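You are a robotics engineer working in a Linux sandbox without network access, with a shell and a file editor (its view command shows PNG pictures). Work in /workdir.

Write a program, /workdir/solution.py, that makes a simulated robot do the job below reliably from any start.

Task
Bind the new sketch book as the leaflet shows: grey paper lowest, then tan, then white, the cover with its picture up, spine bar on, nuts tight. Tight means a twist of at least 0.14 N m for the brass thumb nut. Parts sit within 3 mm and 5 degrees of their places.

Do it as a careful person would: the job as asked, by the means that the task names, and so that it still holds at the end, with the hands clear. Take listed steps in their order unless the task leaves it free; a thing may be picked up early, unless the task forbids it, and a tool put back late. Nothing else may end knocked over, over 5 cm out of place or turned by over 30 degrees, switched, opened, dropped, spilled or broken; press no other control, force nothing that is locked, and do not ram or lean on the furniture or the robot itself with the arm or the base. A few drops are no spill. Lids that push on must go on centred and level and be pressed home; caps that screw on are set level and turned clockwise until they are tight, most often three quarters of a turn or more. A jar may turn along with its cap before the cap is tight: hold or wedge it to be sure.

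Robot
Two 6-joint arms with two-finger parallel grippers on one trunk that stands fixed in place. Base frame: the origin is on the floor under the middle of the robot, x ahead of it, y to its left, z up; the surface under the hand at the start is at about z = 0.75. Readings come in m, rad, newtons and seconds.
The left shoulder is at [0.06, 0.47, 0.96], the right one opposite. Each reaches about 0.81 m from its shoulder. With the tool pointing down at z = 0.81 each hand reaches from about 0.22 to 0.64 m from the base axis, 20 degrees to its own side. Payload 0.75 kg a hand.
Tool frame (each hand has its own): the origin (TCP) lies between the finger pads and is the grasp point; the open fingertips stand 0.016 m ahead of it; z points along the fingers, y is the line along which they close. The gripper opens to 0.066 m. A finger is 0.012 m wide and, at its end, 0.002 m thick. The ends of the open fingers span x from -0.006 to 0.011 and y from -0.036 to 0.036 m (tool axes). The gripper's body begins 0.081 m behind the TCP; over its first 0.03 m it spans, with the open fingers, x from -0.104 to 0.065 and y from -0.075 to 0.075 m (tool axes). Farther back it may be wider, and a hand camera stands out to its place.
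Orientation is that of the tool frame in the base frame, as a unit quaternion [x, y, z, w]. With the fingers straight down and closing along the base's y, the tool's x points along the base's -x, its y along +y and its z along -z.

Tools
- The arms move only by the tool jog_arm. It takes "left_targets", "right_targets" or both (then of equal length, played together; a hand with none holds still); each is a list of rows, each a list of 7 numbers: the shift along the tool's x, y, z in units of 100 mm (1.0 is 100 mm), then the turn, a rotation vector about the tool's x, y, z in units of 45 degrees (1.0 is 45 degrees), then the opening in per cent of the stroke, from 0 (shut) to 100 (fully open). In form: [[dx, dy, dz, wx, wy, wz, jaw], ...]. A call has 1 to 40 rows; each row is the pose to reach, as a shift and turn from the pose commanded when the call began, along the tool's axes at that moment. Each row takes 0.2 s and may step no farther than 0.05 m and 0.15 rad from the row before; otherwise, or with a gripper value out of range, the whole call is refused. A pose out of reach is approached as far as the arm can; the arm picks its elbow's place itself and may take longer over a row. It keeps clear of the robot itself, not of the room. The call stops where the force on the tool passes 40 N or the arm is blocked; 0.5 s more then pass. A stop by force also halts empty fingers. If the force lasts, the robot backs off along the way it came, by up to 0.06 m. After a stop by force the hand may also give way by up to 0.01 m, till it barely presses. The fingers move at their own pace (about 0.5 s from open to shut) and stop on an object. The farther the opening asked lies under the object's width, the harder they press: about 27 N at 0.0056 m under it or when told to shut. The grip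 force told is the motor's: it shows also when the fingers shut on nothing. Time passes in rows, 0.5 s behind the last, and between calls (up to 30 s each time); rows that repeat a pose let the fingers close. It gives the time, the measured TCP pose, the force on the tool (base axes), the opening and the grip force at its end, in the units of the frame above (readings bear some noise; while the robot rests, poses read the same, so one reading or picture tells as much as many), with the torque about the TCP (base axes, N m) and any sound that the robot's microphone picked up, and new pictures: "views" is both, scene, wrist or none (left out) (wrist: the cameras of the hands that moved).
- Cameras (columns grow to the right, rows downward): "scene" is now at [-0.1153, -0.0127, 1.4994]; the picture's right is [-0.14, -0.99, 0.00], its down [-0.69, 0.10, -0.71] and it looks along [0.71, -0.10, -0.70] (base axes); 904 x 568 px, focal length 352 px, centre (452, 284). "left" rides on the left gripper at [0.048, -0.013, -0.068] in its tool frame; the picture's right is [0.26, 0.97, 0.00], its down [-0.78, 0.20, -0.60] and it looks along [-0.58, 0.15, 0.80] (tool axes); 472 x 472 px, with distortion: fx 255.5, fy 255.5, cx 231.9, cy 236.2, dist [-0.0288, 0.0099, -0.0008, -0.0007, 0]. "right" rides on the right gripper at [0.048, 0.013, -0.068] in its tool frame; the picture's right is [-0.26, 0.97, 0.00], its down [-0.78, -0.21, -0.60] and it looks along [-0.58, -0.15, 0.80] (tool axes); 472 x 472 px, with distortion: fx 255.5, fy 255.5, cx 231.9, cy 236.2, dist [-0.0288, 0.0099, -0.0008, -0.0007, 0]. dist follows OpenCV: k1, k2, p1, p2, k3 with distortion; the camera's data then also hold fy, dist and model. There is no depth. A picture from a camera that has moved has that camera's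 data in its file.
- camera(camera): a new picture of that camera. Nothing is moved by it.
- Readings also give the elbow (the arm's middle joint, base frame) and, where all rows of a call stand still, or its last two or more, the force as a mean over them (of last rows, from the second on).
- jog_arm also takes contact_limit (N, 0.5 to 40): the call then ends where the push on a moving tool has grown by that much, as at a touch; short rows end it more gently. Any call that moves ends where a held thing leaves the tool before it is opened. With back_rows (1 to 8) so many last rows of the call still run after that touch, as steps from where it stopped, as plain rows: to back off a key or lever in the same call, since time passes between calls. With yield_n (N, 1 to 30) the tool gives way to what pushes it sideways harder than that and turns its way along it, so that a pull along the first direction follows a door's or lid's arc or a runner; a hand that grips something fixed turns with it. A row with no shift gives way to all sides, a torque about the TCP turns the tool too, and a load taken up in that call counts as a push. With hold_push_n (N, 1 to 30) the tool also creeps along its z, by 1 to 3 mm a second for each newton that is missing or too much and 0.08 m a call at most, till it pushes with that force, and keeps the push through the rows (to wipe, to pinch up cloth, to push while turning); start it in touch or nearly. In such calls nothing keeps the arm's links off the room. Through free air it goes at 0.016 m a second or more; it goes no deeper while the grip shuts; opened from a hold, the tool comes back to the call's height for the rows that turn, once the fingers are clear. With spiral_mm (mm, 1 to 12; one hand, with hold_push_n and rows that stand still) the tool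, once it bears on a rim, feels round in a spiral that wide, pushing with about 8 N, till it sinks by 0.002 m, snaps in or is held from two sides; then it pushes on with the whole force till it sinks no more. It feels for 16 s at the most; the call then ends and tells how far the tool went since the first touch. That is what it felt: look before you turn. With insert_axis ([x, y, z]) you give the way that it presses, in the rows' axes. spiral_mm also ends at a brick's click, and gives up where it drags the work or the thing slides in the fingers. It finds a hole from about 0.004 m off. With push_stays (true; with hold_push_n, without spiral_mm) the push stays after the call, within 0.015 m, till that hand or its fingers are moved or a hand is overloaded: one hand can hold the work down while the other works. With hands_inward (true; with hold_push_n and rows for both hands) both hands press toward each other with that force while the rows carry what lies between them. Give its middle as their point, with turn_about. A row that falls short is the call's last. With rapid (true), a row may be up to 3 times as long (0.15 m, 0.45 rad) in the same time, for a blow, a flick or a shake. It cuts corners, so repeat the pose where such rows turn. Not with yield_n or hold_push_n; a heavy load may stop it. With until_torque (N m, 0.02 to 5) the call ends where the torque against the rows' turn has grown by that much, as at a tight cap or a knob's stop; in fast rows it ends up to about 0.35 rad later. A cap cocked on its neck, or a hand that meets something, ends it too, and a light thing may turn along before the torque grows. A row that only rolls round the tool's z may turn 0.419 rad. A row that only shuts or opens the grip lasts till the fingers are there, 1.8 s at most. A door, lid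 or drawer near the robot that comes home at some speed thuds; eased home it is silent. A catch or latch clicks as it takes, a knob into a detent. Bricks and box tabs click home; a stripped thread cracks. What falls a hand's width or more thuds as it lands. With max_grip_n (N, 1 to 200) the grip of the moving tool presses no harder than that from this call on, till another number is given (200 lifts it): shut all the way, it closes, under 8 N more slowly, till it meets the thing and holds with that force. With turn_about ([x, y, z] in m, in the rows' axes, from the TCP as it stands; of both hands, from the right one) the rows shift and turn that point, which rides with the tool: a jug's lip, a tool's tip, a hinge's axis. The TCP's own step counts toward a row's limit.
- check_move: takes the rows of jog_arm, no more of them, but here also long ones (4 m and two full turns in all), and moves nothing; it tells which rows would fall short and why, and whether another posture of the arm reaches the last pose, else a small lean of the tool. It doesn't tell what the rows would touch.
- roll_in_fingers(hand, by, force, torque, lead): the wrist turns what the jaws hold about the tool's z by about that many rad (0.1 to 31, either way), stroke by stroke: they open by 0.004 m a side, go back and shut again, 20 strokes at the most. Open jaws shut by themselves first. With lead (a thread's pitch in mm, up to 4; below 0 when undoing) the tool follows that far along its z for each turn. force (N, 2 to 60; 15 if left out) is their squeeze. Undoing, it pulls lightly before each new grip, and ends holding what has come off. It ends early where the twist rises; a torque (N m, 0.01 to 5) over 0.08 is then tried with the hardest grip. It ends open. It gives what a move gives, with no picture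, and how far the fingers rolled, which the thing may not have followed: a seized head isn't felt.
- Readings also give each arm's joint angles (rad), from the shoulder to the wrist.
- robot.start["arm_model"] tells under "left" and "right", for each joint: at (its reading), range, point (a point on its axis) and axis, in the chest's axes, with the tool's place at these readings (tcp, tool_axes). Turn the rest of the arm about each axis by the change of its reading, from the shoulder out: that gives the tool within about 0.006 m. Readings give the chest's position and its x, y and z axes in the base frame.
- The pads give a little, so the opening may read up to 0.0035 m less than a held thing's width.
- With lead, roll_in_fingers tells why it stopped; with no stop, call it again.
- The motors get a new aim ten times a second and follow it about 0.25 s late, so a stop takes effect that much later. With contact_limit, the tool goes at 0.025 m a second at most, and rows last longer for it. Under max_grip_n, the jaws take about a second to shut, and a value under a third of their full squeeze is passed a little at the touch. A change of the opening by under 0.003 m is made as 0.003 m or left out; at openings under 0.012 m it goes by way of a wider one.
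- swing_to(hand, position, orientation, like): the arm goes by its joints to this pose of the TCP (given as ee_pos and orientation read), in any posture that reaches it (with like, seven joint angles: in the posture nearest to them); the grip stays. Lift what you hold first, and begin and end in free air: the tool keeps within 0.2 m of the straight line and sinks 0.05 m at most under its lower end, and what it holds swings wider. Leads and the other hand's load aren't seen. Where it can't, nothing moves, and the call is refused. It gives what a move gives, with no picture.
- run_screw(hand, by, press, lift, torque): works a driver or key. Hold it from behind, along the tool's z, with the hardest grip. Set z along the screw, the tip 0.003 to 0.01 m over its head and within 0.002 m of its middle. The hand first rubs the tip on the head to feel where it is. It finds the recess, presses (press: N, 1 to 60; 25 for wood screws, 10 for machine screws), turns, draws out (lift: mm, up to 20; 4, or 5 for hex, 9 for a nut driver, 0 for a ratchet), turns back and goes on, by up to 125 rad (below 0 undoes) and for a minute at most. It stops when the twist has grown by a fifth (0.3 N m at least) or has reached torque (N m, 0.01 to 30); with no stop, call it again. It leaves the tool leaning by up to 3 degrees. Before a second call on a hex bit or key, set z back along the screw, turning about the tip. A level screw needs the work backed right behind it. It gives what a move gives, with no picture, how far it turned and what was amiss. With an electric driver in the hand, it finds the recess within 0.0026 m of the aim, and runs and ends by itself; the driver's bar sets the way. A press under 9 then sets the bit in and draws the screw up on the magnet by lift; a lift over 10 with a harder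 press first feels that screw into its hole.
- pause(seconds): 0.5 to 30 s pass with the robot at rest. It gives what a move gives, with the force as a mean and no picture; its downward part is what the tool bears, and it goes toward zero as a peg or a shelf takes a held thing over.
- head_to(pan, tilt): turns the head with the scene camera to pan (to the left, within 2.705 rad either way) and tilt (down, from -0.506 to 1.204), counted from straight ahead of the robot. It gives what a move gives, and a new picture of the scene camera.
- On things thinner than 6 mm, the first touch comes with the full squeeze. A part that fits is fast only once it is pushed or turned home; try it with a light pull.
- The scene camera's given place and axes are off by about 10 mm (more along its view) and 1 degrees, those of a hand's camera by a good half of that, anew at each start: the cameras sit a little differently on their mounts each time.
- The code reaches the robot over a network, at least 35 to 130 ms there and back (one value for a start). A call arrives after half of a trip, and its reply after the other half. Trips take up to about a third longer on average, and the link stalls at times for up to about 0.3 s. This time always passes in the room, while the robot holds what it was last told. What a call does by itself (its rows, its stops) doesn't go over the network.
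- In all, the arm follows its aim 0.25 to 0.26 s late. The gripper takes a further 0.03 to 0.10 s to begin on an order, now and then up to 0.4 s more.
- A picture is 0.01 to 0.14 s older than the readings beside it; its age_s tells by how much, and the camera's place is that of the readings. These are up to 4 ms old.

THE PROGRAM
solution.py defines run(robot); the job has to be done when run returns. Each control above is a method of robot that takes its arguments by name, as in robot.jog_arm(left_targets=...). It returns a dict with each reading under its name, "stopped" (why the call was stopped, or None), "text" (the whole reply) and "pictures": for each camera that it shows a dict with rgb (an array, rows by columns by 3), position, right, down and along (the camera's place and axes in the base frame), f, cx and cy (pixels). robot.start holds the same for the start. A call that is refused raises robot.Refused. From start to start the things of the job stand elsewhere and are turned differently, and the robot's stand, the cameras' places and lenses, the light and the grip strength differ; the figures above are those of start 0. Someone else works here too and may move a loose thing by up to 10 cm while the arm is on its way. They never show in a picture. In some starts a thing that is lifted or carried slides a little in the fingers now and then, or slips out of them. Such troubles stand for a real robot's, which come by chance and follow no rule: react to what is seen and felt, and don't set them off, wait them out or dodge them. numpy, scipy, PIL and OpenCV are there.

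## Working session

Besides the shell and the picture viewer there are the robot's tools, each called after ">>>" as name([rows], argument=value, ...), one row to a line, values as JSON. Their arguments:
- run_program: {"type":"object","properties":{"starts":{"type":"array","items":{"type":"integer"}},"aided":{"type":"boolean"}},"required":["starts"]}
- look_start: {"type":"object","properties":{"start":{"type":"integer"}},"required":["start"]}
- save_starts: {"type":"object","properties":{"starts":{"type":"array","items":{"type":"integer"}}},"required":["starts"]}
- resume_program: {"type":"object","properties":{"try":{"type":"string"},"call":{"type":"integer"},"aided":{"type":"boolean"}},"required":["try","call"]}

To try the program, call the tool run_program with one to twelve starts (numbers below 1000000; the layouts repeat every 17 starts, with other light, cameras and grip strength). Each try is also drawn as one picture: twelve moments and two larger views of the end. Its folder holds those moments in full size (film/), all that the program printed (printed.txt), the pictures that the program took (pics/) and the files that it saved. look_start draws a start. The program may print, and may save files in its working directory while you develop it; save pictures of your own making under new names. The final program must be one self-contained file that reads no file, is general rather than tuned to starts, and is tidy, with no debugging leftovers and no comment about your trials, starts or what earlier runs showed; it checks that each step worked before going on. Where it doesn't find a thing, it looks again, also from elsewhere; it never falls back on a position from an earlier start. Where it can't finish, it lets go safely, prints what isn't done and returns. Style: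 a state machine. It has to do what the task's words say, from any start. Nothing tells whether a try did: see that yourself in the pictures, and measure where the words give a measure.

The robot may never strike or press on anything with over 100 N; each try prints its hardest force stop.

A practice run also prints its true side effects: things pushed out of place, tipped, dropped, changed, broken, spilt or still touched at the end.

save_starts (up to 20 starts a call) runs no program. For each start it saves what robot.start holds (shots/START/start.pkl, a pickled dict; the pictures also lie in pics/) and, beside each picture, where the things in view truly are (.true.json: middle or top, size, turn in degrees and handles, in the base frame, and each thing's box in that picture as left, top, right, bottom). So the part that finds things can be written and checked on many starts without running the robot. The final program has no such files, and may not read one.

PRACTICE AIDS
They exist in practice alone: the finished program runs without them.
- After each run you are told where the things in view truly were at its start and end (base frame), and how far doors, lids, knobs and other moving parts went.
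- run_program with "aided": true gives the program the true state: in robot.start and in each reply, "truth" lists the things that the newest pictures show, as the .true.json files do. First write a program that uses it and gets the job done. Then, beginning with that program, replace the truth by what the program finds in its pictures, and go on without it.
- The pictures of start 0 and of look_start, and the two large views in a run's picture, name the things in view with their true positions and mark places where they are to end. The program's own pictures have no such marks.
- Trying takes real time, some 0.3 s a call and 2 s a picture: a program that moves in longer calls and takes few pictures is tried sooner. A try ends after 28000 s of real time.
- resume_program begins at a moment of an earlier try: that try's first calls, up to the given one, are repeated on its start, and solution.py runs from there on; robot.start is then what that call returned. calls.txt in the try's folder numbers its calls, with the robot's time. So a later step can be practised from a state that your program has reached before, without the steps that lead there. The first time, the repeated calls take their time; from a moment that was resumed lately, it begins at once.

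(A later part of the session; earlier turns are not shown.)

```bash
cd /workdir && sed -n 1,420p src/h_job.py
```

```text
# ------------------------------------------------------------------ the job

TABLE_HEIGHT = 0.75
TRAVEL_X, TRAVEL_Z = 0.08, 0.11
HEAD_POSES = ((0.0, 0.9), (-0.15, 0.8), (0.15, 1.0))
WATCH = shifted(0.005, 0.085, 0.14) @ turned(Z, -90) @ turned(Y, -15) @ DOWN       # the left hand over the posts
SIDE_VIEW = shifted(-0.002, 0.155, 0.085) @ turned(Z, -90) @ turned(Y, -20) @ DOWN
LOOKOUTS = ((-0.13, 0.20, 0.22, 0), (0, 0.22, 0.22, 0), (-0.02, 0.11, 0.15, -40), (-0.08, 0.36, 0.22, 0),
            (-0.12, 0.06, 0.22, -60), (0.08, 0.32, 0.20, -20), (0.06, 0.10, 0.17, -70), (-0.05, 0.30, 0.25, 90))
CLEARINGS = ((-0.09, 0.24), (-0.08, 0.17), (-0.02, 0.255), (0.06, 0.24))
FINGERTIPS = shifted(-0.0043, 0, -0.016)      # the tool's pose from the middle of its fingertips
THREAD_TILT = 10                  # of a plate on the posts, which keeps the gripper's body off the board
LIFT = 0.265                      # takes a plate over its neighbours even if it has slid down in the fingers
NUT_OPENING, STROKE_OPENING, BAR_OPENING = 0.034, 0.030, 0.042
NUT_WIDTH, THREAD_PITCH, GRIP_Z, HOVER = 0.0198, 0.0008, 0.0588, 0.022
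BOOK_PLAY = 0.0025                # how far the book may slide out of its jig before it is drawn back
LONG_STROKE, HARD_STROKE = 5.4, 1.8      # rad
TIGHT_TWIST, FULL_TWIST = 0.17, 0.25     # readings, which include some 0.03 N m of the wrist's friction
MOST_STATES, MOST_TROUBLES, MOST_STROKES = 400, 25, 16


class Job(Bench):
    """The state machine. Each state is a method that returns the next one, or raises Trouble."""

    def __init__(self, robot):
        super().__init__()
        self.link = Link(robot)
        self.left, self.right = Hand(self.link, "left"), Hand(self.link, "right")
        self.surveyed = False
        self.held = None           # the tool's pose in the frame of what it holds
        self.loose = None          # the pose of the thing that is to be picked up
        self.strokes = Counter()   # post -> hard strokes made on its nut
        self.troubles = 0

    @property
    def carrier(self):
        """The hand whose turn it is."""
        return self.right if self.part in PLATES else self.left

    @property
    def change(self):
        """From -1 to 1 and different after each trouble, so that no try is repeated exactly."""
        return math.sin(2 * self.troubles)

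    def run(self):
        state = self.find_board
        for count in itertools.count():
            say('==', state.__name__); save_state(self, state.__name__)
            try:
                state = state()
            except Trouble as trouble:
                print(f"{state.__name__}: {trouble}")
                say('TROUBLE', trouble)
                self.troubles += 1
                state = self.recover
            if state is None or debug_stop(state):
                return
            if count > MOST_STATES or self.troubles > MOST_TROUBLES:
                state = self.give_up

    # ---- the left hand's ways

    def travel(self, T, opening=0):
        """Takes the left hand to T. It turns and changes its opening where it is clear of the book and the leaflet."""
        hand = self.left
        up, over = (shifted(z=max(0, TRAVEL_Z - U[2, 3])) @ U for U in (hand.tool, T))
        start, end = (shifted(min(0, TRAVEL_X - U[0, 3])) @ U for U in (up, over))
        if norm(start - hand.tool) > 0.01:
            hand.withdraw(up, start, step=0.025)
        hand.opening = opening
        hand.swing(end)
        if norm(end - T) > 0:
            hand.move(over, T, step=0.025)

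    def lookouts(self):
        """Pictures of the board from one place after another."""
        for x, y, z, way in LOOKOUTS:
            self.travel(self.left.within_reach(shifted(x, y, z) @ turned(Z, way) @ DOWN), STROKE)
            yield self.bearings(self.left, 2000)

    def choose(self, options, width, but=None, onward=()):
        """The cheapest of (cost, pose) options at which the left hand has room, also on its way there and on; or None."""
        hand, obstacles = self.left, self.obstacles(but)
        for _, wanted in sorted(options, key=lambda option: option[0]):
            if hand.stretch(wanted) < REACH:
                T = self.off_ground(wanted, width)
                way = (T, T @ shifted(z=-0.035), shifted(z=0.035) @ T, *(shift @ T for shift in onward))
                if norm(T - wanted) < 0.006 and all(hand.fits(U, obstacles, width) for U in way):
                    return T
        return None

    def nudge(self, start, way, but=None):
        """Moves the left hand's shut fingertips from a point along a way, flat side first. Returns whether they had room."""
        hand = self.left
        poses = (pose(start) @ turned(Z, hand.outwards(start) + turn) @ turned(Y, -pitch) @ turned(Z, roll) @ DOWN @ FINGERTIPS
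                 for pitch in range(0, 51, 5) for turn in range(-60, 61, 10) for roll in range(-160, 181, 20))
        options = ((lean(T @ DOWN) - 30 * abs(T[:2, 1] @ unit(way[:2])), T) for T in poses)
        T = self.choose(options, 0, but, [shifted(*s * way[:2]) for s in (0.3, 0.6, 1)])
        if T is None:
            return False
        self.travel(T @ shifted(z=-0.03))
        self.bearings(hand, 1000)
        hand.move(T, step=0.01)
        hand.settle(T, 0.0015)
        hand.move(pose(way) @ T, step=0.004)
        hand.withdraw(hand.tool @ shifted(z=-0.03))
        return True

    # ---- states: getting to know the place

    def find_board(self):
        for hand, side in ((self.left, 1), (self.right, -1)):
            hand.start_afresh()
            hand.opening = STROKE
            up = shifted(z=max(0, 1.06 - hand.tool[2, 3])) @ hand.tool
            hand.move(up, shifted(0.32, 0.58 * side, 1.06) @ DOWN)
        pan, tilt = HEAD_POSES[self.troubles % len(HEAD_POSES)]
        self.link.call("head_to", pan=pan, tilt=tilt)
        view = self.link.view("scene")
        guess = shifted(0.475, 0, TABLE_HEIGHT - TABLE_Z)
        fit = find(view, BOARD + [BACK_COVER], placed(guess, SURROUNDINGS), guess, spread([0.05, 0.07, 0.01], [1, 1, 4]), 8000, 3)
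        if fit.share < 0.45:
            raise Trouble("the board with the jig isn't found")
        eye = view.pose[:3, 3]
        middle = eye + rot(np.cross(fit.place[:3, 2], Z)) @ (fit.place[:3, 3] - eye)
        for hand in (self.left, self.right):
            hand.board = level(pose(middle, fit.place[:3, :3]), TABLE_HEIGHT - TABLE_Z)
            if not hand.learn_seat(hand.look(), [block((-2, 2), (-2, 2), (-0.1, TABLE_Z), TABLE.colour)]):
                raise Trouble(f"the {hand.side} camera doesn't see its fingers")
        return self.survey

    def survey(self):
        """Lets each hand learn its errors from several pictures of the board."""
        self.rack = {part.name: part.in_rack(y) for part, y in zip(PLATES, SLOTS_Y)}
        rounds = {self.right: (shifted(-0.14, -0.14, 0.28) @ turned(Y, -15),
                               shifted(-0.12, -0.12, 0.28) @ turned(Z, 50) @ turned(Y, -10)),
                  self.left: (shifted(-0.13, 0.20, 0.22), shifted(0, 0.22, 0.22), shifted(-0.02, 0.11, 0.15) @ turned(Z, -40))}
        for hand, poses in rounds.items():
            seen = 0
            for T in poses:
                hand.move(hand.within_reach(T @ DOWN))
                seen += self.bearings(hand, 4000).placed
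            if seen < 2:
                raise Trouble(f"the {hand.side} camera doesn't find the board")
        return self.study_rack

    def study_rack(self):
        hand = self.right
        for x, y, z in ((-0.14, -0.27, 0.28), (-0.17, -0.29, 0.25), (-0.17, -0.24, 0.25)):
            hand.move(hand.within_reach(shifted(x, y, z) @ DOWN))
            rack = read_rack(self.bearings(hand, 4000), BOARD + SURROUNDINGS)
            if rack:
                self.rack, self.surveyed = rack, True
                self.travel(WATCH, STROKE)
                self.left.settle(WATCH, 0.003)
                self.bearings(self.left)
                return self.take_plate
        raise Trouble("the papers and the cover aren't told apart in the rack")

    # ---- states: the papers and the cover

    def grasp_plate(self, place):
        hand, part = self.right, self.part
        hand.move(place @ part.hold, step=0.015)
        hand.settle(place @ part.hold, 0.002)
        hand.grip(0)
        say('width', hand.width, self.link.now['right_finger_force'])
        if not hand.holds(part.size[2]):
            raise Trouble(f"the {part.name} isn't between the fingers")
        self.held = inv(place) @ hand.tool

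    def take_plate(self):
        """Lifts the next plate out of the rack."""
        hand, part = self.right, self.part
        before = self.rack[part.name] @ part.hold @ shifted(z=-0.05)
        above = hand.solve(shifted(z=0.10) @ before, WRIST_UP)
        if above is None:
            raise Trouble(f"the {part.name} is out of reach")
        hand.opening = 0.030
        hand.go([above])
        hand.move(before)
        hand.settle(before, 0.003)
        view = self.bearings(hand, 2000, landmarks=self.rack_solids())
        for play, samples in ((RACK_PLAY, 600), (spread([0.015, 0.003, 0.004], [2, 2, 2]), 5000)):
            fit = find(view, [part.solid], self.scenery(but=part), self.rack[part.name], play, samples)
            if fit.share > 0.6:
                break
        say('in rack', tw(inv(self.rack[part.name]) @ fit.place), round(fit.share, 2))
        if fit.share < 0.4:
            raise Trouble(f"the {part.name} isn't seen in the rack")
        self.grasp_plate(fit.place)
        hand.move(shifted(z=0.04) @ fit.place @ part.hold, step=0.01)
        hand.move(shifted(z=LIFT) @ fit.place @ part.hold, step=0.025)
        if not hand.holds(part.size[2]):
            raise Trouble(f"the {part.name} has left the fingers")
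        return self.carry_plate

    def retake_plate(self):
        """Takes a plate again that hangs on the tip of a post, with its near edge in the air."""
        hand = self.right
        before = self.loose @ self.part.hold @ shifted(z=-0.045)
        hand.opening = 0.015
        hand.move(shifted(z=0.05) @ before, before)
        hand.settle(before, 0.0015)
        self.grasp_plate(self.loose)
        return self.thread_part

    def watch_part(self, wide=False):
        """The pose of the held plate or bar as the left hand's camera sees it. It may have slid in the fingers."""
        hand, part = self.carrier, self.part
        if not hand.holds(part.size[1 if part is BAR else 2]):
            raise Trouble(f"the {part.name} has left the fingers")
        guess, fingers = hand.tool @ inv(self.held), placed(hand.tool, Finger.pair(hand.width))
        view = self.bearings(self.left, 600 * (hand is self.left), fingers + [part.solid.at(guess)])
        guess, fingers = hand.tool @ inv(self.held), placed(hand.tool, Finger.pair(hand.width))
        search = functools.partial(find, view, [part.solid], self.scenery(but=part) + fingers)
        fit = Fit(guess) if wide else search(guess, spread(0.002, 1))
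        for slide, turn, samples in ((0.012, 8, 12000), (0.03, 12, 30000)):
            if fit.share < 0.6:
                rough = search(guess, adjoint(self.held) @ spread([slide, 0.003, slide], [2.5, turn, 2.5]), samples)
                hole_by_hole = [search(rough.place @ shifted(x), spread(0.003, 1.5)) for x in POST_X]
                fit = max(fit, rough, *hole_by_hole, key=lambda fit: fit.share * fit.count)
                say('in hand', tw(inv(guess) @ fit.place), round(fit.share, 2), ((inv(fit.place) @ hand.tool)[:3, 3] * 1000).round(1))
        if fit.share < 0.5:
            raise Trouble(f"the {part.name} isn't seen in the hand")
        self.held = inv(fit.place) @ hand.tool
        return fit.place

    def carry_plate(self):
        self.rack.pop(self.part.name, None)
        self.find_book(self.bearings(self.left))
        self.right.move(shifted(-0.01, -0.12, LIFT) @ turned(X, -70) @ self.held,
                        shifted(0, 0, 0.11) @ turned(X, -40) @ self.held, step=0.025)
        return self.bring_plate

    def bring_plate(self):
        self.watch_part(wide=True)
        self.right.move(self.book @ shifted(0, 0.05, 0.085) @ turned(X, -15) @ self.held, step=0.015)
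        return self.thread_part

    def thread_part(self):
        """Steers the three holes onto the posts. Where the part stays on their tips, it tries a little to the side."""
        hand, aside, stalls = self.carrier, np.zeros(3), 0
        tilt, aim = turned(X, 0 if self.part is BAR else -THREAD_TILT), 0.005
        for _ in range(40):
            holes = apply(inv(self.book) @ self.watch_part(), np.outer(POST_X, X)) - [[x, POST_Y, TIP_Z] for x in POST_X]
            high = holes[:, 2].max()
            say('holes', (holes * 1000).round(1).tolist(), 'aim', round(aim * 1000, 1), 'aside', (aside * 1000).round(1), self.link.now[hand.side + '_wrist_force'])
            if high < -0.005:
                return self.release_bar if self.part is BAR else self.release_plate
            if aim < -0.003 and high > -0.002:
                stalls += 1
                aside = rot(Z * 2.4 * stalls) @ X * 0.0008 * math.sqrt(stalls // 2)
            miss = norm((holes - aside)[:, :2], axis=1).max()
            if miss < 0.0015 or high < -0.002:
                aim = max(high - 0.005, -0.008)
            else:
                aim = 0.004 if miss > 0.003 else min(max(high, 0.001), 0.003)
            hand.move(self.on_post(0, TIP_Z + aim) @ pose(aside) @ tilt @ self.held, step=0.01)
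        raise Trouble(f"the {self.part.name} doesn't go onto the posts")

    def release_plate(self):
        """Opens as far as the lower finger stays off the stack, and draws the fingers out sideways.

        The cover lies so high that it would tip off a post that way, so the fingers leave it over its free end.
        """
        hand = self.right
        over = (hand.tool @ shifted(z=0.016))[:2, 3] + np.array(COVER.size[:2]) / 2
        hand.grip(np.clip(2 * (hand.tool[2, 3] - self.stack_z - 0.5 * over[0]), 0.018, STROKE), rows=4)
        self.held = None
        out = (shifted(y=-over[1] - 0.025) if self.part is COVER else shifted(x=-over[0] - 0.018)) @ hand.tool
        hand.move(out, step=0.008)
        hand.withdraw(shifted(-0.01, 0, 0.05) @ out, shifted(-0.01, 0, 0.22) @ out @ turned(Z, -45), step=0.035)
        return self.check_part

    def wipe_plate(self):
        """Wipes a plate that has swivelled onto the jig's rim back into its place."""
        here, there = (apply(T, [0, -0.08, self.part.size[2]]) for T in (self.loose, self.on_post(0, self.stack_z)))
        self.nudge(here, np.array([math.copysign(0.006, there[0] - here[0]), 0, -0.007]))
        raise Trouble(f"the {self.part.name} had to be wiped into its place")

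    def check_part(self):
        """Looks whether the part lies flat in its place."""
        part = self.part
        for T in (WATCH, SIDE_VIEW, shifted(-0.03, 0, 0.04) @ WATCH):
            if norm(to_twist(inv(self.left.tool) @ T)) > 0.02:
                self.travel(T, STROKE)
            lying = [part.solid.at(self.on_post(0, self.stack_z))]
            view = self.bearings(self.left, 600 * (part is BAR), lying)
            self.find_posts(view, lying)
            seat = self.on_post(0, self.stack_z)
            fit = find(view, [part.solid], self.scenery(), seat, spread([0.001, 0.002, 0.004], [2, 2, 1]))
            miss = inv(seat) @ fit.place
            say('seated', tw(miss), round(fit.share, 2))
            if fit.share > 0.6 and norm(miss[:2, 3]) < 0.003 and abs(miss[2, 3]) < 0.0025 and lean(miss) < 1.3 + (part is BAR):
                break
            if fit.share > 0.7 and part in PLATES and miss[2, 3] > 0.001:
                self.loose = fit.place
                return self.retake_plate if (miss @ part.hold)[2, 3] > 0.014 else self.wipe_plate
        else:
            if part is BAR:
                return self.find_bar
            raise Trouble(f"the {part.name} doesn't lie in its place")
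        fit = find(view, [part.solid], self.scenery(), seat, spread([0.0007, 0.0007, 0], [0, 0, 0.7]), 0)
        if part is COVER and not shows_picture(view, fit.place):
            print("The cover's picture isn't up.")
            return self.give_up
        self.stack.append(part.solid.at(inv(self.book) @ fit.place))
        return self.take_plate if self.part in PLATES else self.find_bar if self.part else self.find_nuts

    # ---- states: the spine bar

    def find_bar(self):
        self.right.go([np.r_[0.2, self.right.angles[1:]]])
        for view in self.lookouts():
            self.spots, self.loose = self.loose_nuts(view), spot_bar(view, self.scenery())
            if self.loose is not None:
                return self.take_bar
        raise Trouble("the spine bar isn't found")

    def take_bar(self):
        hand, options = self.left, []
        for end, pitch in itertools.product((0, 180), range(-35, 30, 5)):
            hold = turned(Y, pitch) @ DOWN @ shifted(-0.004, 0, -0.014)
            if hand.stretch(self.on_post(0, TIP_Z + 0.02) @ hold) < REACH:
                bar = self.loose @ turned(Z, end)
                options.append((abs(pitch + 10 + 10 * self.change) + abs(heading(bar)), bar @ hold))
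        grasp = self.choose(options, BAR_OPENING)
        if grasp is None:
            raise Trouble("the hand has no room to take the spine bar")
        bar = self.loose @ turned(Z, 180 * ((inv(self.loose) @ grasp)[0, 0] > 0))
        hold = inv(bar) @ grasp
        self.travel(grasp @ shifted(z=-0.035), BAR_OPENING)
        for back in (0.012, 0):
            view = self.bearings(hand, 1500, [BAR.solid.at(bar)])
            fit = find(view, [BAR.solid], self.scenery(), bar, spread([0.002, 0.002, 0.001], 1))
            say('bar', tw(bar), tw(fit.place), round(fit.share, 2))
            if fit.share < 0.55:
                raise Trouble("the spine bar isn't where it was seen")
            bar = fit.place
            hand.move(bar @ hold @ shifted(z=-back), step=0.015)
        hand.settle(bar @ hold, 0.0015)
        hand.grip(0)
        say('width', hand.width)
        if not hand.holds(BAR.size[1]):
            raise Trouble("the spine bar isn't between the fingers")
        self.held = inv(bar) @ hand.tool
        return self.carry_bar

    def carry_bar(self):
        self.travel(self.on_post(0, TIP_Z + 0.015) @ self.held)
        self.watch_part(wide=True)
        return self.thread_part

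    def release_bar(self):
        hand = self.left
        hand.move(self.on_post(0, self.stack_z + 0.004) @ self.held, step=0.005)
        hand.grip(BAR_OPENING)
        self.held = None
        hand.withdraw(hand.tool @ shifted(z=-0.05))
        return self.check_part

    # ---- states: fetching a nut

    def find_nuts(self):
        self.spots = []
        for count, view in enumerate(self.lookouts()):
            self.spots += [p for p in self.loose_nuts(view) if all(norm(p - q) > 0.02 for q in self.spots)]
            if len(self.spots) >= len(self.free_posts) and count >= self.troubles % 4:
                break
        say('spots', np.round(self.spots, 3).tolist())
        if not self.spots:
            raise Trouble("no loose nut is found")
        self.spots.sort(key=lambda p: self.left.stretch(pose(p) @ DOWN))
        self.spots.insert(0, self.spots.pop(self.troubles % len(self.spots)))
        return self.study_nut

    def nut_views(self, spot, turn_wanted, earlier):
        """Poses for a close picture of a nut, cheapest where it is in plain sight from a new side."""
        for turn, height, pitch in itertools.product(range(-120, 121, 15), (0.05, 0.07, 0.09), range(0, -41, -10)):
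            T = pose(spot) @ turned(Z, self.left.outwards(spot) + turn) @ turned(Y, pitch) @ DOWN @ shifted(0.035, 0, -height)
            eye = (T @ self.left.mount)[:3, 3]
            if self.left.stretch(T) < REACH and all(norm(np.cross(unit(eye - spot), unit(other - spot))) > 0.3 for other in earlier):
                yield abs(turn - turn_wanted) + 1000 * height + 0.5 * abs(pitch) + 800 * self.hidden(spot, eye), T

    def study_nut(self):
        """Looks at the first loose nut from two sides to see how it lies."""
        hand, sights = self.left, []
        for side in (-1, 1):
            spot, earlier = self.spots[0], [view.pose[:3, 3] for view, _ in sights]
            T = self.choose(self.nut_views(spot, 55 * side + 30 * self.change, earlier), STROKE, spot)
            if T is None:
                raise Trouble("the hand has no room to look at a nut")
            self.travel(T, STROKE)
            view = self.bearings(hand, 1500)
            self.spots[0] = min(self.loose_nuts(view), key=lambda p: norm(p - spot), default=spot + 1)
            if norm(self.spots[0] - spot) > 0.025:
                raise Trouble("a nut isn't where it was seen")
            sights.append((view, self.spots[0]))
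        self.loose = resting_nut(sights, self.scenery())
        if self.loose is None:
            raise Trouble("it isn't plain how a nut lies")
        return self.take_nut

    def over_nut(self, nut, tips):
        """The left tool's pose round a nut with its tips at a height, leaning as far as the arm's reach needs."""
        head = apply(nut, [0, 0, 0.002])
        for pitch in range(30):
            T = (pose(head) @ turned(Z, self.left.outwards(head)) @ turned(Y, -pitch) @ DOWN
                 @ shifted(z=head[2] - tips - 0.016 - 0.0001 * pitch))
            if self.left.stretch(T) < REACH:
                break
        return T

    def nut_grasps(self, slants):
        """Grasps of the nut, cheapest where it needs the least turning before it can go on the farthest free post."""
        wanted = -lean(self.over_nut(self.on_post(max(self.free_posts), ON_TIP_Z + HOVER), ON_TIP_Z + HOVER) @ DOWN)
        tilt, head = lean(self.loose), apply(self.loose, [0, 0, 0.002])
        outwards, top = self.left.outwards(head), math.atan2(self.loose[1, 2], self.loose[0, 2]) / DEG
        ways = [(top, tilt), (top + 180, -tilt)] if 10 < tilt < 170 else [(outwards + turn, tilt) for turn in range(-170, 171, 10)]
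```

```bash
cd /workdir && sed -n 420,701p src/h_job.py
```

```text
        ways = [(top, tilt), (top + 180, -tilt)] if 10 < tilt < 170 else [(outwards + turn, tilt) for turn in range(-170, 171, 10)]
        for (way, tilt), pitch, slant in itertools.product(ways, range(-40, 39, 2), slants):
            cost = 0.03 * abs((way - outwards - 60 * self.change + 180) % 360 - 180) + 10 * abs(slant)
            if abs(tilt) < 10:
                cost += abs(pitch - wanted) + 10 * (pitch > wanted + 0.5)
            else:
                cost += 2 * max(0, abs(pitch - tilt) - 39) + 0.1 * max(abs(pitch), abs(pitch - tilt)) + 3 * (pitch < -20)
            yield cost, pose(head) @ turned(Z, way) @ turned(Y, pitch) @ turned(X, slant) @ DOWN @ shifted(-0.003, 0, -0.012)

    def sight_nut(self):
        """Corrects the loose nut's pose by a picture. Returns whether it shows there."""
        fit = find_nut(self.bearings(self.left, 1000), self.scenery(), self.loose, samples=300)
        say('nut', tw(inv(self.loose) @ fit.place), round(fit.share, 2))
        if fit.share > 0.45:
            self.loose = fit.place
        return fit.share > 0.45

    def take_nut(self):
        """Grasps the nut. Where there is little room the fingers take it aslant, and it is set down in the open first."""
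        hand = self.left
        for opening, slants in ((NUT_OPENING, [0]), (NUT_WIDTH + 0.008, range(-24, 25, 8))):
            grasp = self.choose(self.nut_grasps(slants), opening, self.loose[:3, 3])
            if grasp is not None:
                break
        else:
            return self.rake_nut
        self.travel(grasp @ shifted(z=-0.03), opening)
        hold = inv(self.loose) @ grasp
        for back in (0.008, 0):
            if not self.sight_nut() and self.hidden(self.loose[:3, 3], hand.camera[:3, 3]) < 0.3:
                raise Trouble("the nut isn't where it was seen")
            hand.move(self.loose @ hold @ shifted(z=-back), step=0.012)
        hand.settle(self.loose @ hold, 0.0013, 5)
        hand.grip(0)
        say('width', hand.width)
        if not hand.holds(NUT_WIDTH):
            raise Trouble("the nut isn't between the fingers")
        self.sight_nut()
        self.held = inv(self.loose) @ hand.tool
        say('in hand', tw(inv(hold) @ self.held), (inv(self.held)[:3, 3] * 1000).round(1), 'pitch', round(lean(hand.tool @ DOWN)))
        del self.spots[0]
        return self.carry_nut if lean(self.loose) < 10 and abs(hold[2, 1]) < 0.1 else self.right_nut

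    def rake_nut(self):
        """Rakes a nut out of a corner where it can't be grasped, with the shut fingertips behind it."""
        middle = self.loose[:3, 3]
        ring = np.array([rot(Z * degrees * DEG) @ X for degrees in range(0, 360, 10)])

        def blocked(way):
            swept = np.vstack([middle + s * way + r * ring for s, r in ((0.25, 0.009), (0.5, 0.011), (0.75, 0.015), (1, 0.02))])
            return np.mean(ground(self.obstacles(middle), swept[:, :2]) > middle[2])

        ways = sorted(0.06 * ring, key=lambda way: 2 * blocked(way) + self.left.stretch(pose(middle + way) @ DOWN))
        if any(self.nudge(middle - 0.35 * way - 0.002 * Z, way, middle) for way in ways[:6]):
            raise Trouble("a nut had to be raked out of a corner")
        raise Trouble("the hand has no room to take a nut")

    def right_nut(self):
        """Sets the nut down in the open, as nearly upright as the wrist can turn it."""
        hand, options = self.left, []
        for (x, y), turn, pitch in itertools.product(CLEARINGS, range(-150, 151, 30), range(-40, 39, 2)):
            spot = np.array([x, y, 0])
            T = pose(spot) @ turned(Z, hand.outwards(spot) + turn) @ turned(Y, pitch) @ DOWN @ shifted(z=-0.012)
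            nut = T @ inv(self.held)
            lowest = min(solid.at(nut).lowest() for solid in NUT)
            crowded = any(norm(p[:2] - spot[:2]) < 0.06 for p in self.spots)
            cost = lean(nut) + 0.03 * abs(turn) + 2 * CLEARINGS.index((x, y)) + 100 * crowded
            options.append((cost, shifted(z=0.0005 - lowest) @ T))
        T = self.choose(options, NUT_OPENING)
        if T is None:
            raise Trouble("the hand has no room to set a nut down")
        self.travel(shifted(z=0.025) @ T)
        self.bearings(hand, 1000, placed(hand.tool @ inv(self.held), NUT))
        if not hand.holds(NUT_WIDTH):
            raise Trouble("the nut has left the fingers")
        hand.move(shifted(z=0.005) @ T, step=0.01)
        hand.settle(T, 0.0015, 5)
        self.spots.insert(0, (hand.tool @ inv(self.held))[:3, 3])
        say('set down', tw(hand.tool @ inv(self.held)), 'lean', lean(hand.tool @ inv(self.held)))
        hand.grip(NUT_OPENING)
        self.held = None
        hand.withdraw(hand.tool @ shifted(z=-0.03), step=0.012)
        return self.study_nut

    def carry_nut(self):
        hand = self.left
        hold = turned(Z, -heading(self.held @ DOWN)) @ self.held
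        for x, turn in itertools.product(sorted(self.free_posts, reverse=True), (0, 150)):
            above = self.on_post(x, ON_TIP_Z + HOVER)
            way = turned(Z, hand.outwards(above[:3, 3]) + turn - heading(self.book))
            T = above @ way @ hold
            if hand.stretch(T) < REACH + 0.004 and hand.solve(T) is not None:
                self.post, self.held = x, way @ hold
                self.travel(T)
                return self.seat_nut
        return self.right_nut

    def watch_held_nut(self):
        """A picture and the held nut's pose in it. It may have slid in the fingers."""
        hand = self.left
        if not hand.holds(NUT_WIDTH):
            raise Trouble("the nut has left the fingers")
        view = self.bearings(hand, 400, placed(hand.tool @ inv(self.held), NUT))
        guess = hand.tool @ inv(self.held)
        fit = find(view, NUT, self.scenery(), guess, spread([0.0015, 0.0015, 0.001], 0), 300, 3)
        say('   slid', tw(inv(guess) @ fit.place), round(fit.share, 2))
        if fit.share < 0.55:
            sigma = adjoint(self.held) @ spread([0.003, 0.0005, 0.003], [2, 12, 0])
            wide = find(view, NUT, self.scenery(), guess, sigma, 3000, 3)
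            say('   slid wide', tw(inv(guess) @ wide.place), round(wide.share, 2))
            fit = wide if wide.share > fit.share + 0.15 else fit
        if fit.share < 0.4:
            raise Trouble("the nut isn't seen in the fingers")
        self.held = inv(fit.place) @ hand.tool
        return view, fit.place

    def seat_nut(self):
        """Steers the nut onto the tip of its post."""
        hand, aim, presses = self.left, 0.008, 0
        view, nut = self.watch_held_nut()
        self.find_posts(view, placed(nut, NUT))
        for _ in range(12):
            hand.move(self.on_post(self.post, ON_TIP_Z + aim) @ self.held, step=0.008)
            miss = (inv(self.on_post(self.post, ON_TIP_Z)) @ self.watch_held_nut()[1])[:3, 3]
            say('nut-post', (miss * 1000).round(1), 'aim', aim * 1000, self.link.now['left_wrist_force'])
            presses += aim < 0
            if aim < 0 and miss[2] < 0.0009 + 0.0003 * presses and norm(miss[:2]) < 0.0017 + 0.0003 * presses:
                self.heights[self.post], self.held = ON_TIP_Z, None
                self.leave_nut()
                return self.turn_nut
            aim = -0.002 if norm(miss[:2]) < (0.004 if miss[2] < 0.003 else 0.0015) else 0.008
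        raise Trouble("the nut doesn't go onto its post")

    # ---- states: screwing a nut down

    def leave_nut(self):
        self.left.grip(STROKE_OPENING, 2)
        self.left.withdraw(self.left.tool @ shifted(z=self.left.tool[2, 3] - 0.086), step=0.012)

    def watch_screwed_nut(self):
        """Measures where the book lies. Returns the pose of the nut on its post."""
        hand, height = self.left, self.heights[self.post]
        view, nut = hand.look(), placed(self.on_post(self.post, height), NUT)
        hand.learn_place(view, BOARD, SURROUNDINGS + self.movable() + nut, 400)
        self.find_book(view, nut, play=0)
        seen = nut_on_post(view, self.scenery(), self.on_post(self.post, height), 0.0015)
        if seen is None:
            raise Trouble("the nut isn't seen on its post")
        sight = seen[:3, 3] - view.pose[:3, 3]
        say('nut on post', ((seen[:3, 3] + sight * (height - seen[2, 3]) / sight[2]) * 1000).round(1), 0)
        return pose(sight * (height - seen[2, 3]) / sight[2]) @ seen

    def grip_nut(self, roll, squeeze, inside):
        """Turns the open hand back to a roll and takes the nut again, so far inside the pads."""
        hand, height = self.left, self.heights[self.post]
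        T = self.over_nut(self.on_post(self.post, height), 0.070)
        if lean(inv(T) @ hand.tool) > 2 or norm((T - hand.tool)[:3, 3]) > 0.01:
            hand.swing(T)
        hand.roll(roll - hand.angles[5])
        T = self.over_nut(self.watch_screwed_nut(), max(GRIP_Z, height - 0.003))
        hand.lower(shifted(y=0.0007) @ T @ turned(Z, heading(inv(T) @ hand.tool)) @ shifted(-inside), 0.0015)
        report(self, 'low')
        hand.grip(NUT_WIDTH - squeeze, 2)
        if not hand.holds(NUT_WIDTH, 0.002):
            raise Trouble("the nut on the post isn't between the fingers")
        if self.book[1, 3] < -BOOK_PLAY:
            hand.move(shifted(y=-self.book[1, 3]) @ hand.tool, step=0.005)
            self.book[1, 3] = 0
        hand.hold_height()
        report(self, 'shut')

    def turn_nut(self):
        """One long stroke with a light grip. The last one ends short of where the nut bears on the bar."""
        hand = self.left
        left_over = (self.heights[self.post] - SEATED_Z) / THREAD_PITCH * 2 * math.pi
        if left_over < HARD_STROKE / 3:
            return self.tighten_nut
        stroke = min(LONG_STROKE, left_over)
        self.grip_nut(-stroke / 2, 0.003, 0.001)
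        start = hand.angles[5]
        hand.roll(stroke, 0.3)
        self.heights[self.post] -= stroke / (2 * math.pi) * THREAD_PITCH
        report(self, 'turned %.2f firm 0 height %.1f' % (hand.angles[5] - start, self.heights[self.post] * 1000))
        self.leave_nut()
        return self.turn_nut

    def tighten_nut(self):
        """Turns the nut on in small steps with the hardest grip, until the twist is full or the stroke is over.

        A hand that leans also works against the post, which adds to the reading.
        """
        hand, twists = self.left, [0]
        self.grip_nut(-HARD_STROKE / 2, 0.0073, 0.003)
        self.strokes[self.post] += 1
        excess = 0.002 * lean(hand.tool @ DOWN)
        full, tight = FULL_TWIST + 2 * excess, max(TIGHT_TWIST, 0.22 - 0.01 * self.strokes[self.post]) + excess
        while hand.holds(NUT_WIDTH, 0.002) and twists[-1] < full and hand.angles[5] < HARD_STROKE / 2 and len(twists) < 30:
            hand.roll(np.clip((full + 0.03 - twists[-1]) / 2, 0.04, 0.1))
            twists.append(hand.twist)
        report(self, 'turned %.2f firm %d height %.1f' % (hand.angles[5] + 0.9, max(twists) > tight, self.heights[self.post] * 1000))
        say('   twists', np.round(twists, 2).tolist())
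        self.leave_nut()
        self.firm[self.post] += int(max(twists) > tight)
        return self.check_posts

    def check_posts(self):
        """Looks from the side which posts bear a nut and how far down it is, and picks what to do next.

        Once all nuts are on, each is tightened again, since its neighbours may have relieved it.
        """
        hand, self.post = self.left, None
        self.travel(self.book @ shifted(y=0.008 * self.change) @ SIDE_VIEW, STROKE)
        view = self.bearings(hand, 1500)
        self.find_book(view)
        reckoned, self.heights = self.heights, {}
        for x in POST_X:
            nut = nut_on_post(view, self.scenery(), self.on_post(x, (SEATED_Z + ON_TIP_Z) / 2), 0.0007)
            if nut is not None and nut[2, 3] > reckoned.get(x, 0) + 0.0009 + 0.0001 * self.strokes[x]:
                self.heights[x], self.firm[x] = nut[2, 3], 0
            elif nut is not None or self.firm[x]:
                self.heights[x] = reckoned[x]
        say('on posts', self.heights, dict(self.firm), dict(self.strokes))
        due = [x for x in self.heights if self.firm[x] < (1 if self.free_posts else 2)]
        if not due and not self.free_posts and self.book[1, 3] < -BOOK_PLAY and self.firm[0] < 4:
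            due = [0]
        if not due:
            return self.find_nuts if self.free_posts else self.finish
        self.post = min(due, key=lambda x: (self.firm[x], -x))
        if self.strokes[self.post] >= MOST_STROKES:
            return self.give_up
        self.travel(self.over_nut(self.on_post(self.post, self.heights[self.post]), 0.070), STROKE_OPENING)
        return self.turn_nut

    # ---- states: the end, and mishaps

    def finish(self):
        self.travel(shifted(-0.1, 0.25, 0.25) @ DOWN, STROKE)
        print("The sketch book is bound.")

    def recover(self):
        """Takes the work up again after a trouble, by what the hand holds and what is left to do."""
        if not self.surveyed:
            return self.find_board
        hand, part = self.carrier, self.part
        hand.doubt_board(0.002)
        if self.held is not None and hand.holds(part.size[1 if part is BAR else 2] if part else NUT_WIDTH):
            if part is None and norm((hand.tool @ inv(self.held) - self.on_post(self.post or 0, ON_TIP_Z))[:3, 3]) > 0.004:
                return self.right_nut
            if part:
                hand.withdraw(shifted(z=0.03) @ hand.tool, step=0.01)
                return self.carry_bar if part is BAR else self.bring_plate
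        self.let_go(hand)
        if part is None:
            return self.check_posts
        return self.take_plate if part.name in self.rack else self.check_part

    def let_go(self, hand):
        """Opens the hand where it is and draws it back."""
        self.held = None
        hand.grip(max(hand.opening, min(STROKE, hand.width + 0.012)))
        hand.withdraw(hand.tool @ shifted(z=-0.05), step=0.015)

    def give_up(self):
        """Lowers what is held onto what lies under it, lets go and tells what isn't done."""
        hand = self.carrier
        try:
            if self.held is not None:
                solids = placed(hand.tool @ inv(self.held), [self.part.solid] if self.part else NUT)
                points = np.vstack([solid.outline(-Z)[0] for solid in solids] + [apply(hand.tool, hand_skin(hand.width))])
                gap = (points[:, 2] - np.maximum(ground(self.scenery(), points[:, :2]), TABLE_Z)).min()
                hand.move(shifted(z=min(0, 0.001 - gap)) @ hand.tool, step=0.01)
            if self.surveyed:
                self.let_go(hand)
                hand.withdraw(shifted(z=0.08) @ hand.tool)
        except Trouble as trouble:
            print(f"give_up: {trouble}")
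        missing = [f"the {part.name} isn't on" for part in PARTS[len(self.stack) - 1:]]
        print("Not done: " + ", ".join(missing + [f"{sum(not self.firm[x] for x in POST_X)} of the nuts aren't tight."]))


def run(robot):
    Job(robot).run()
```

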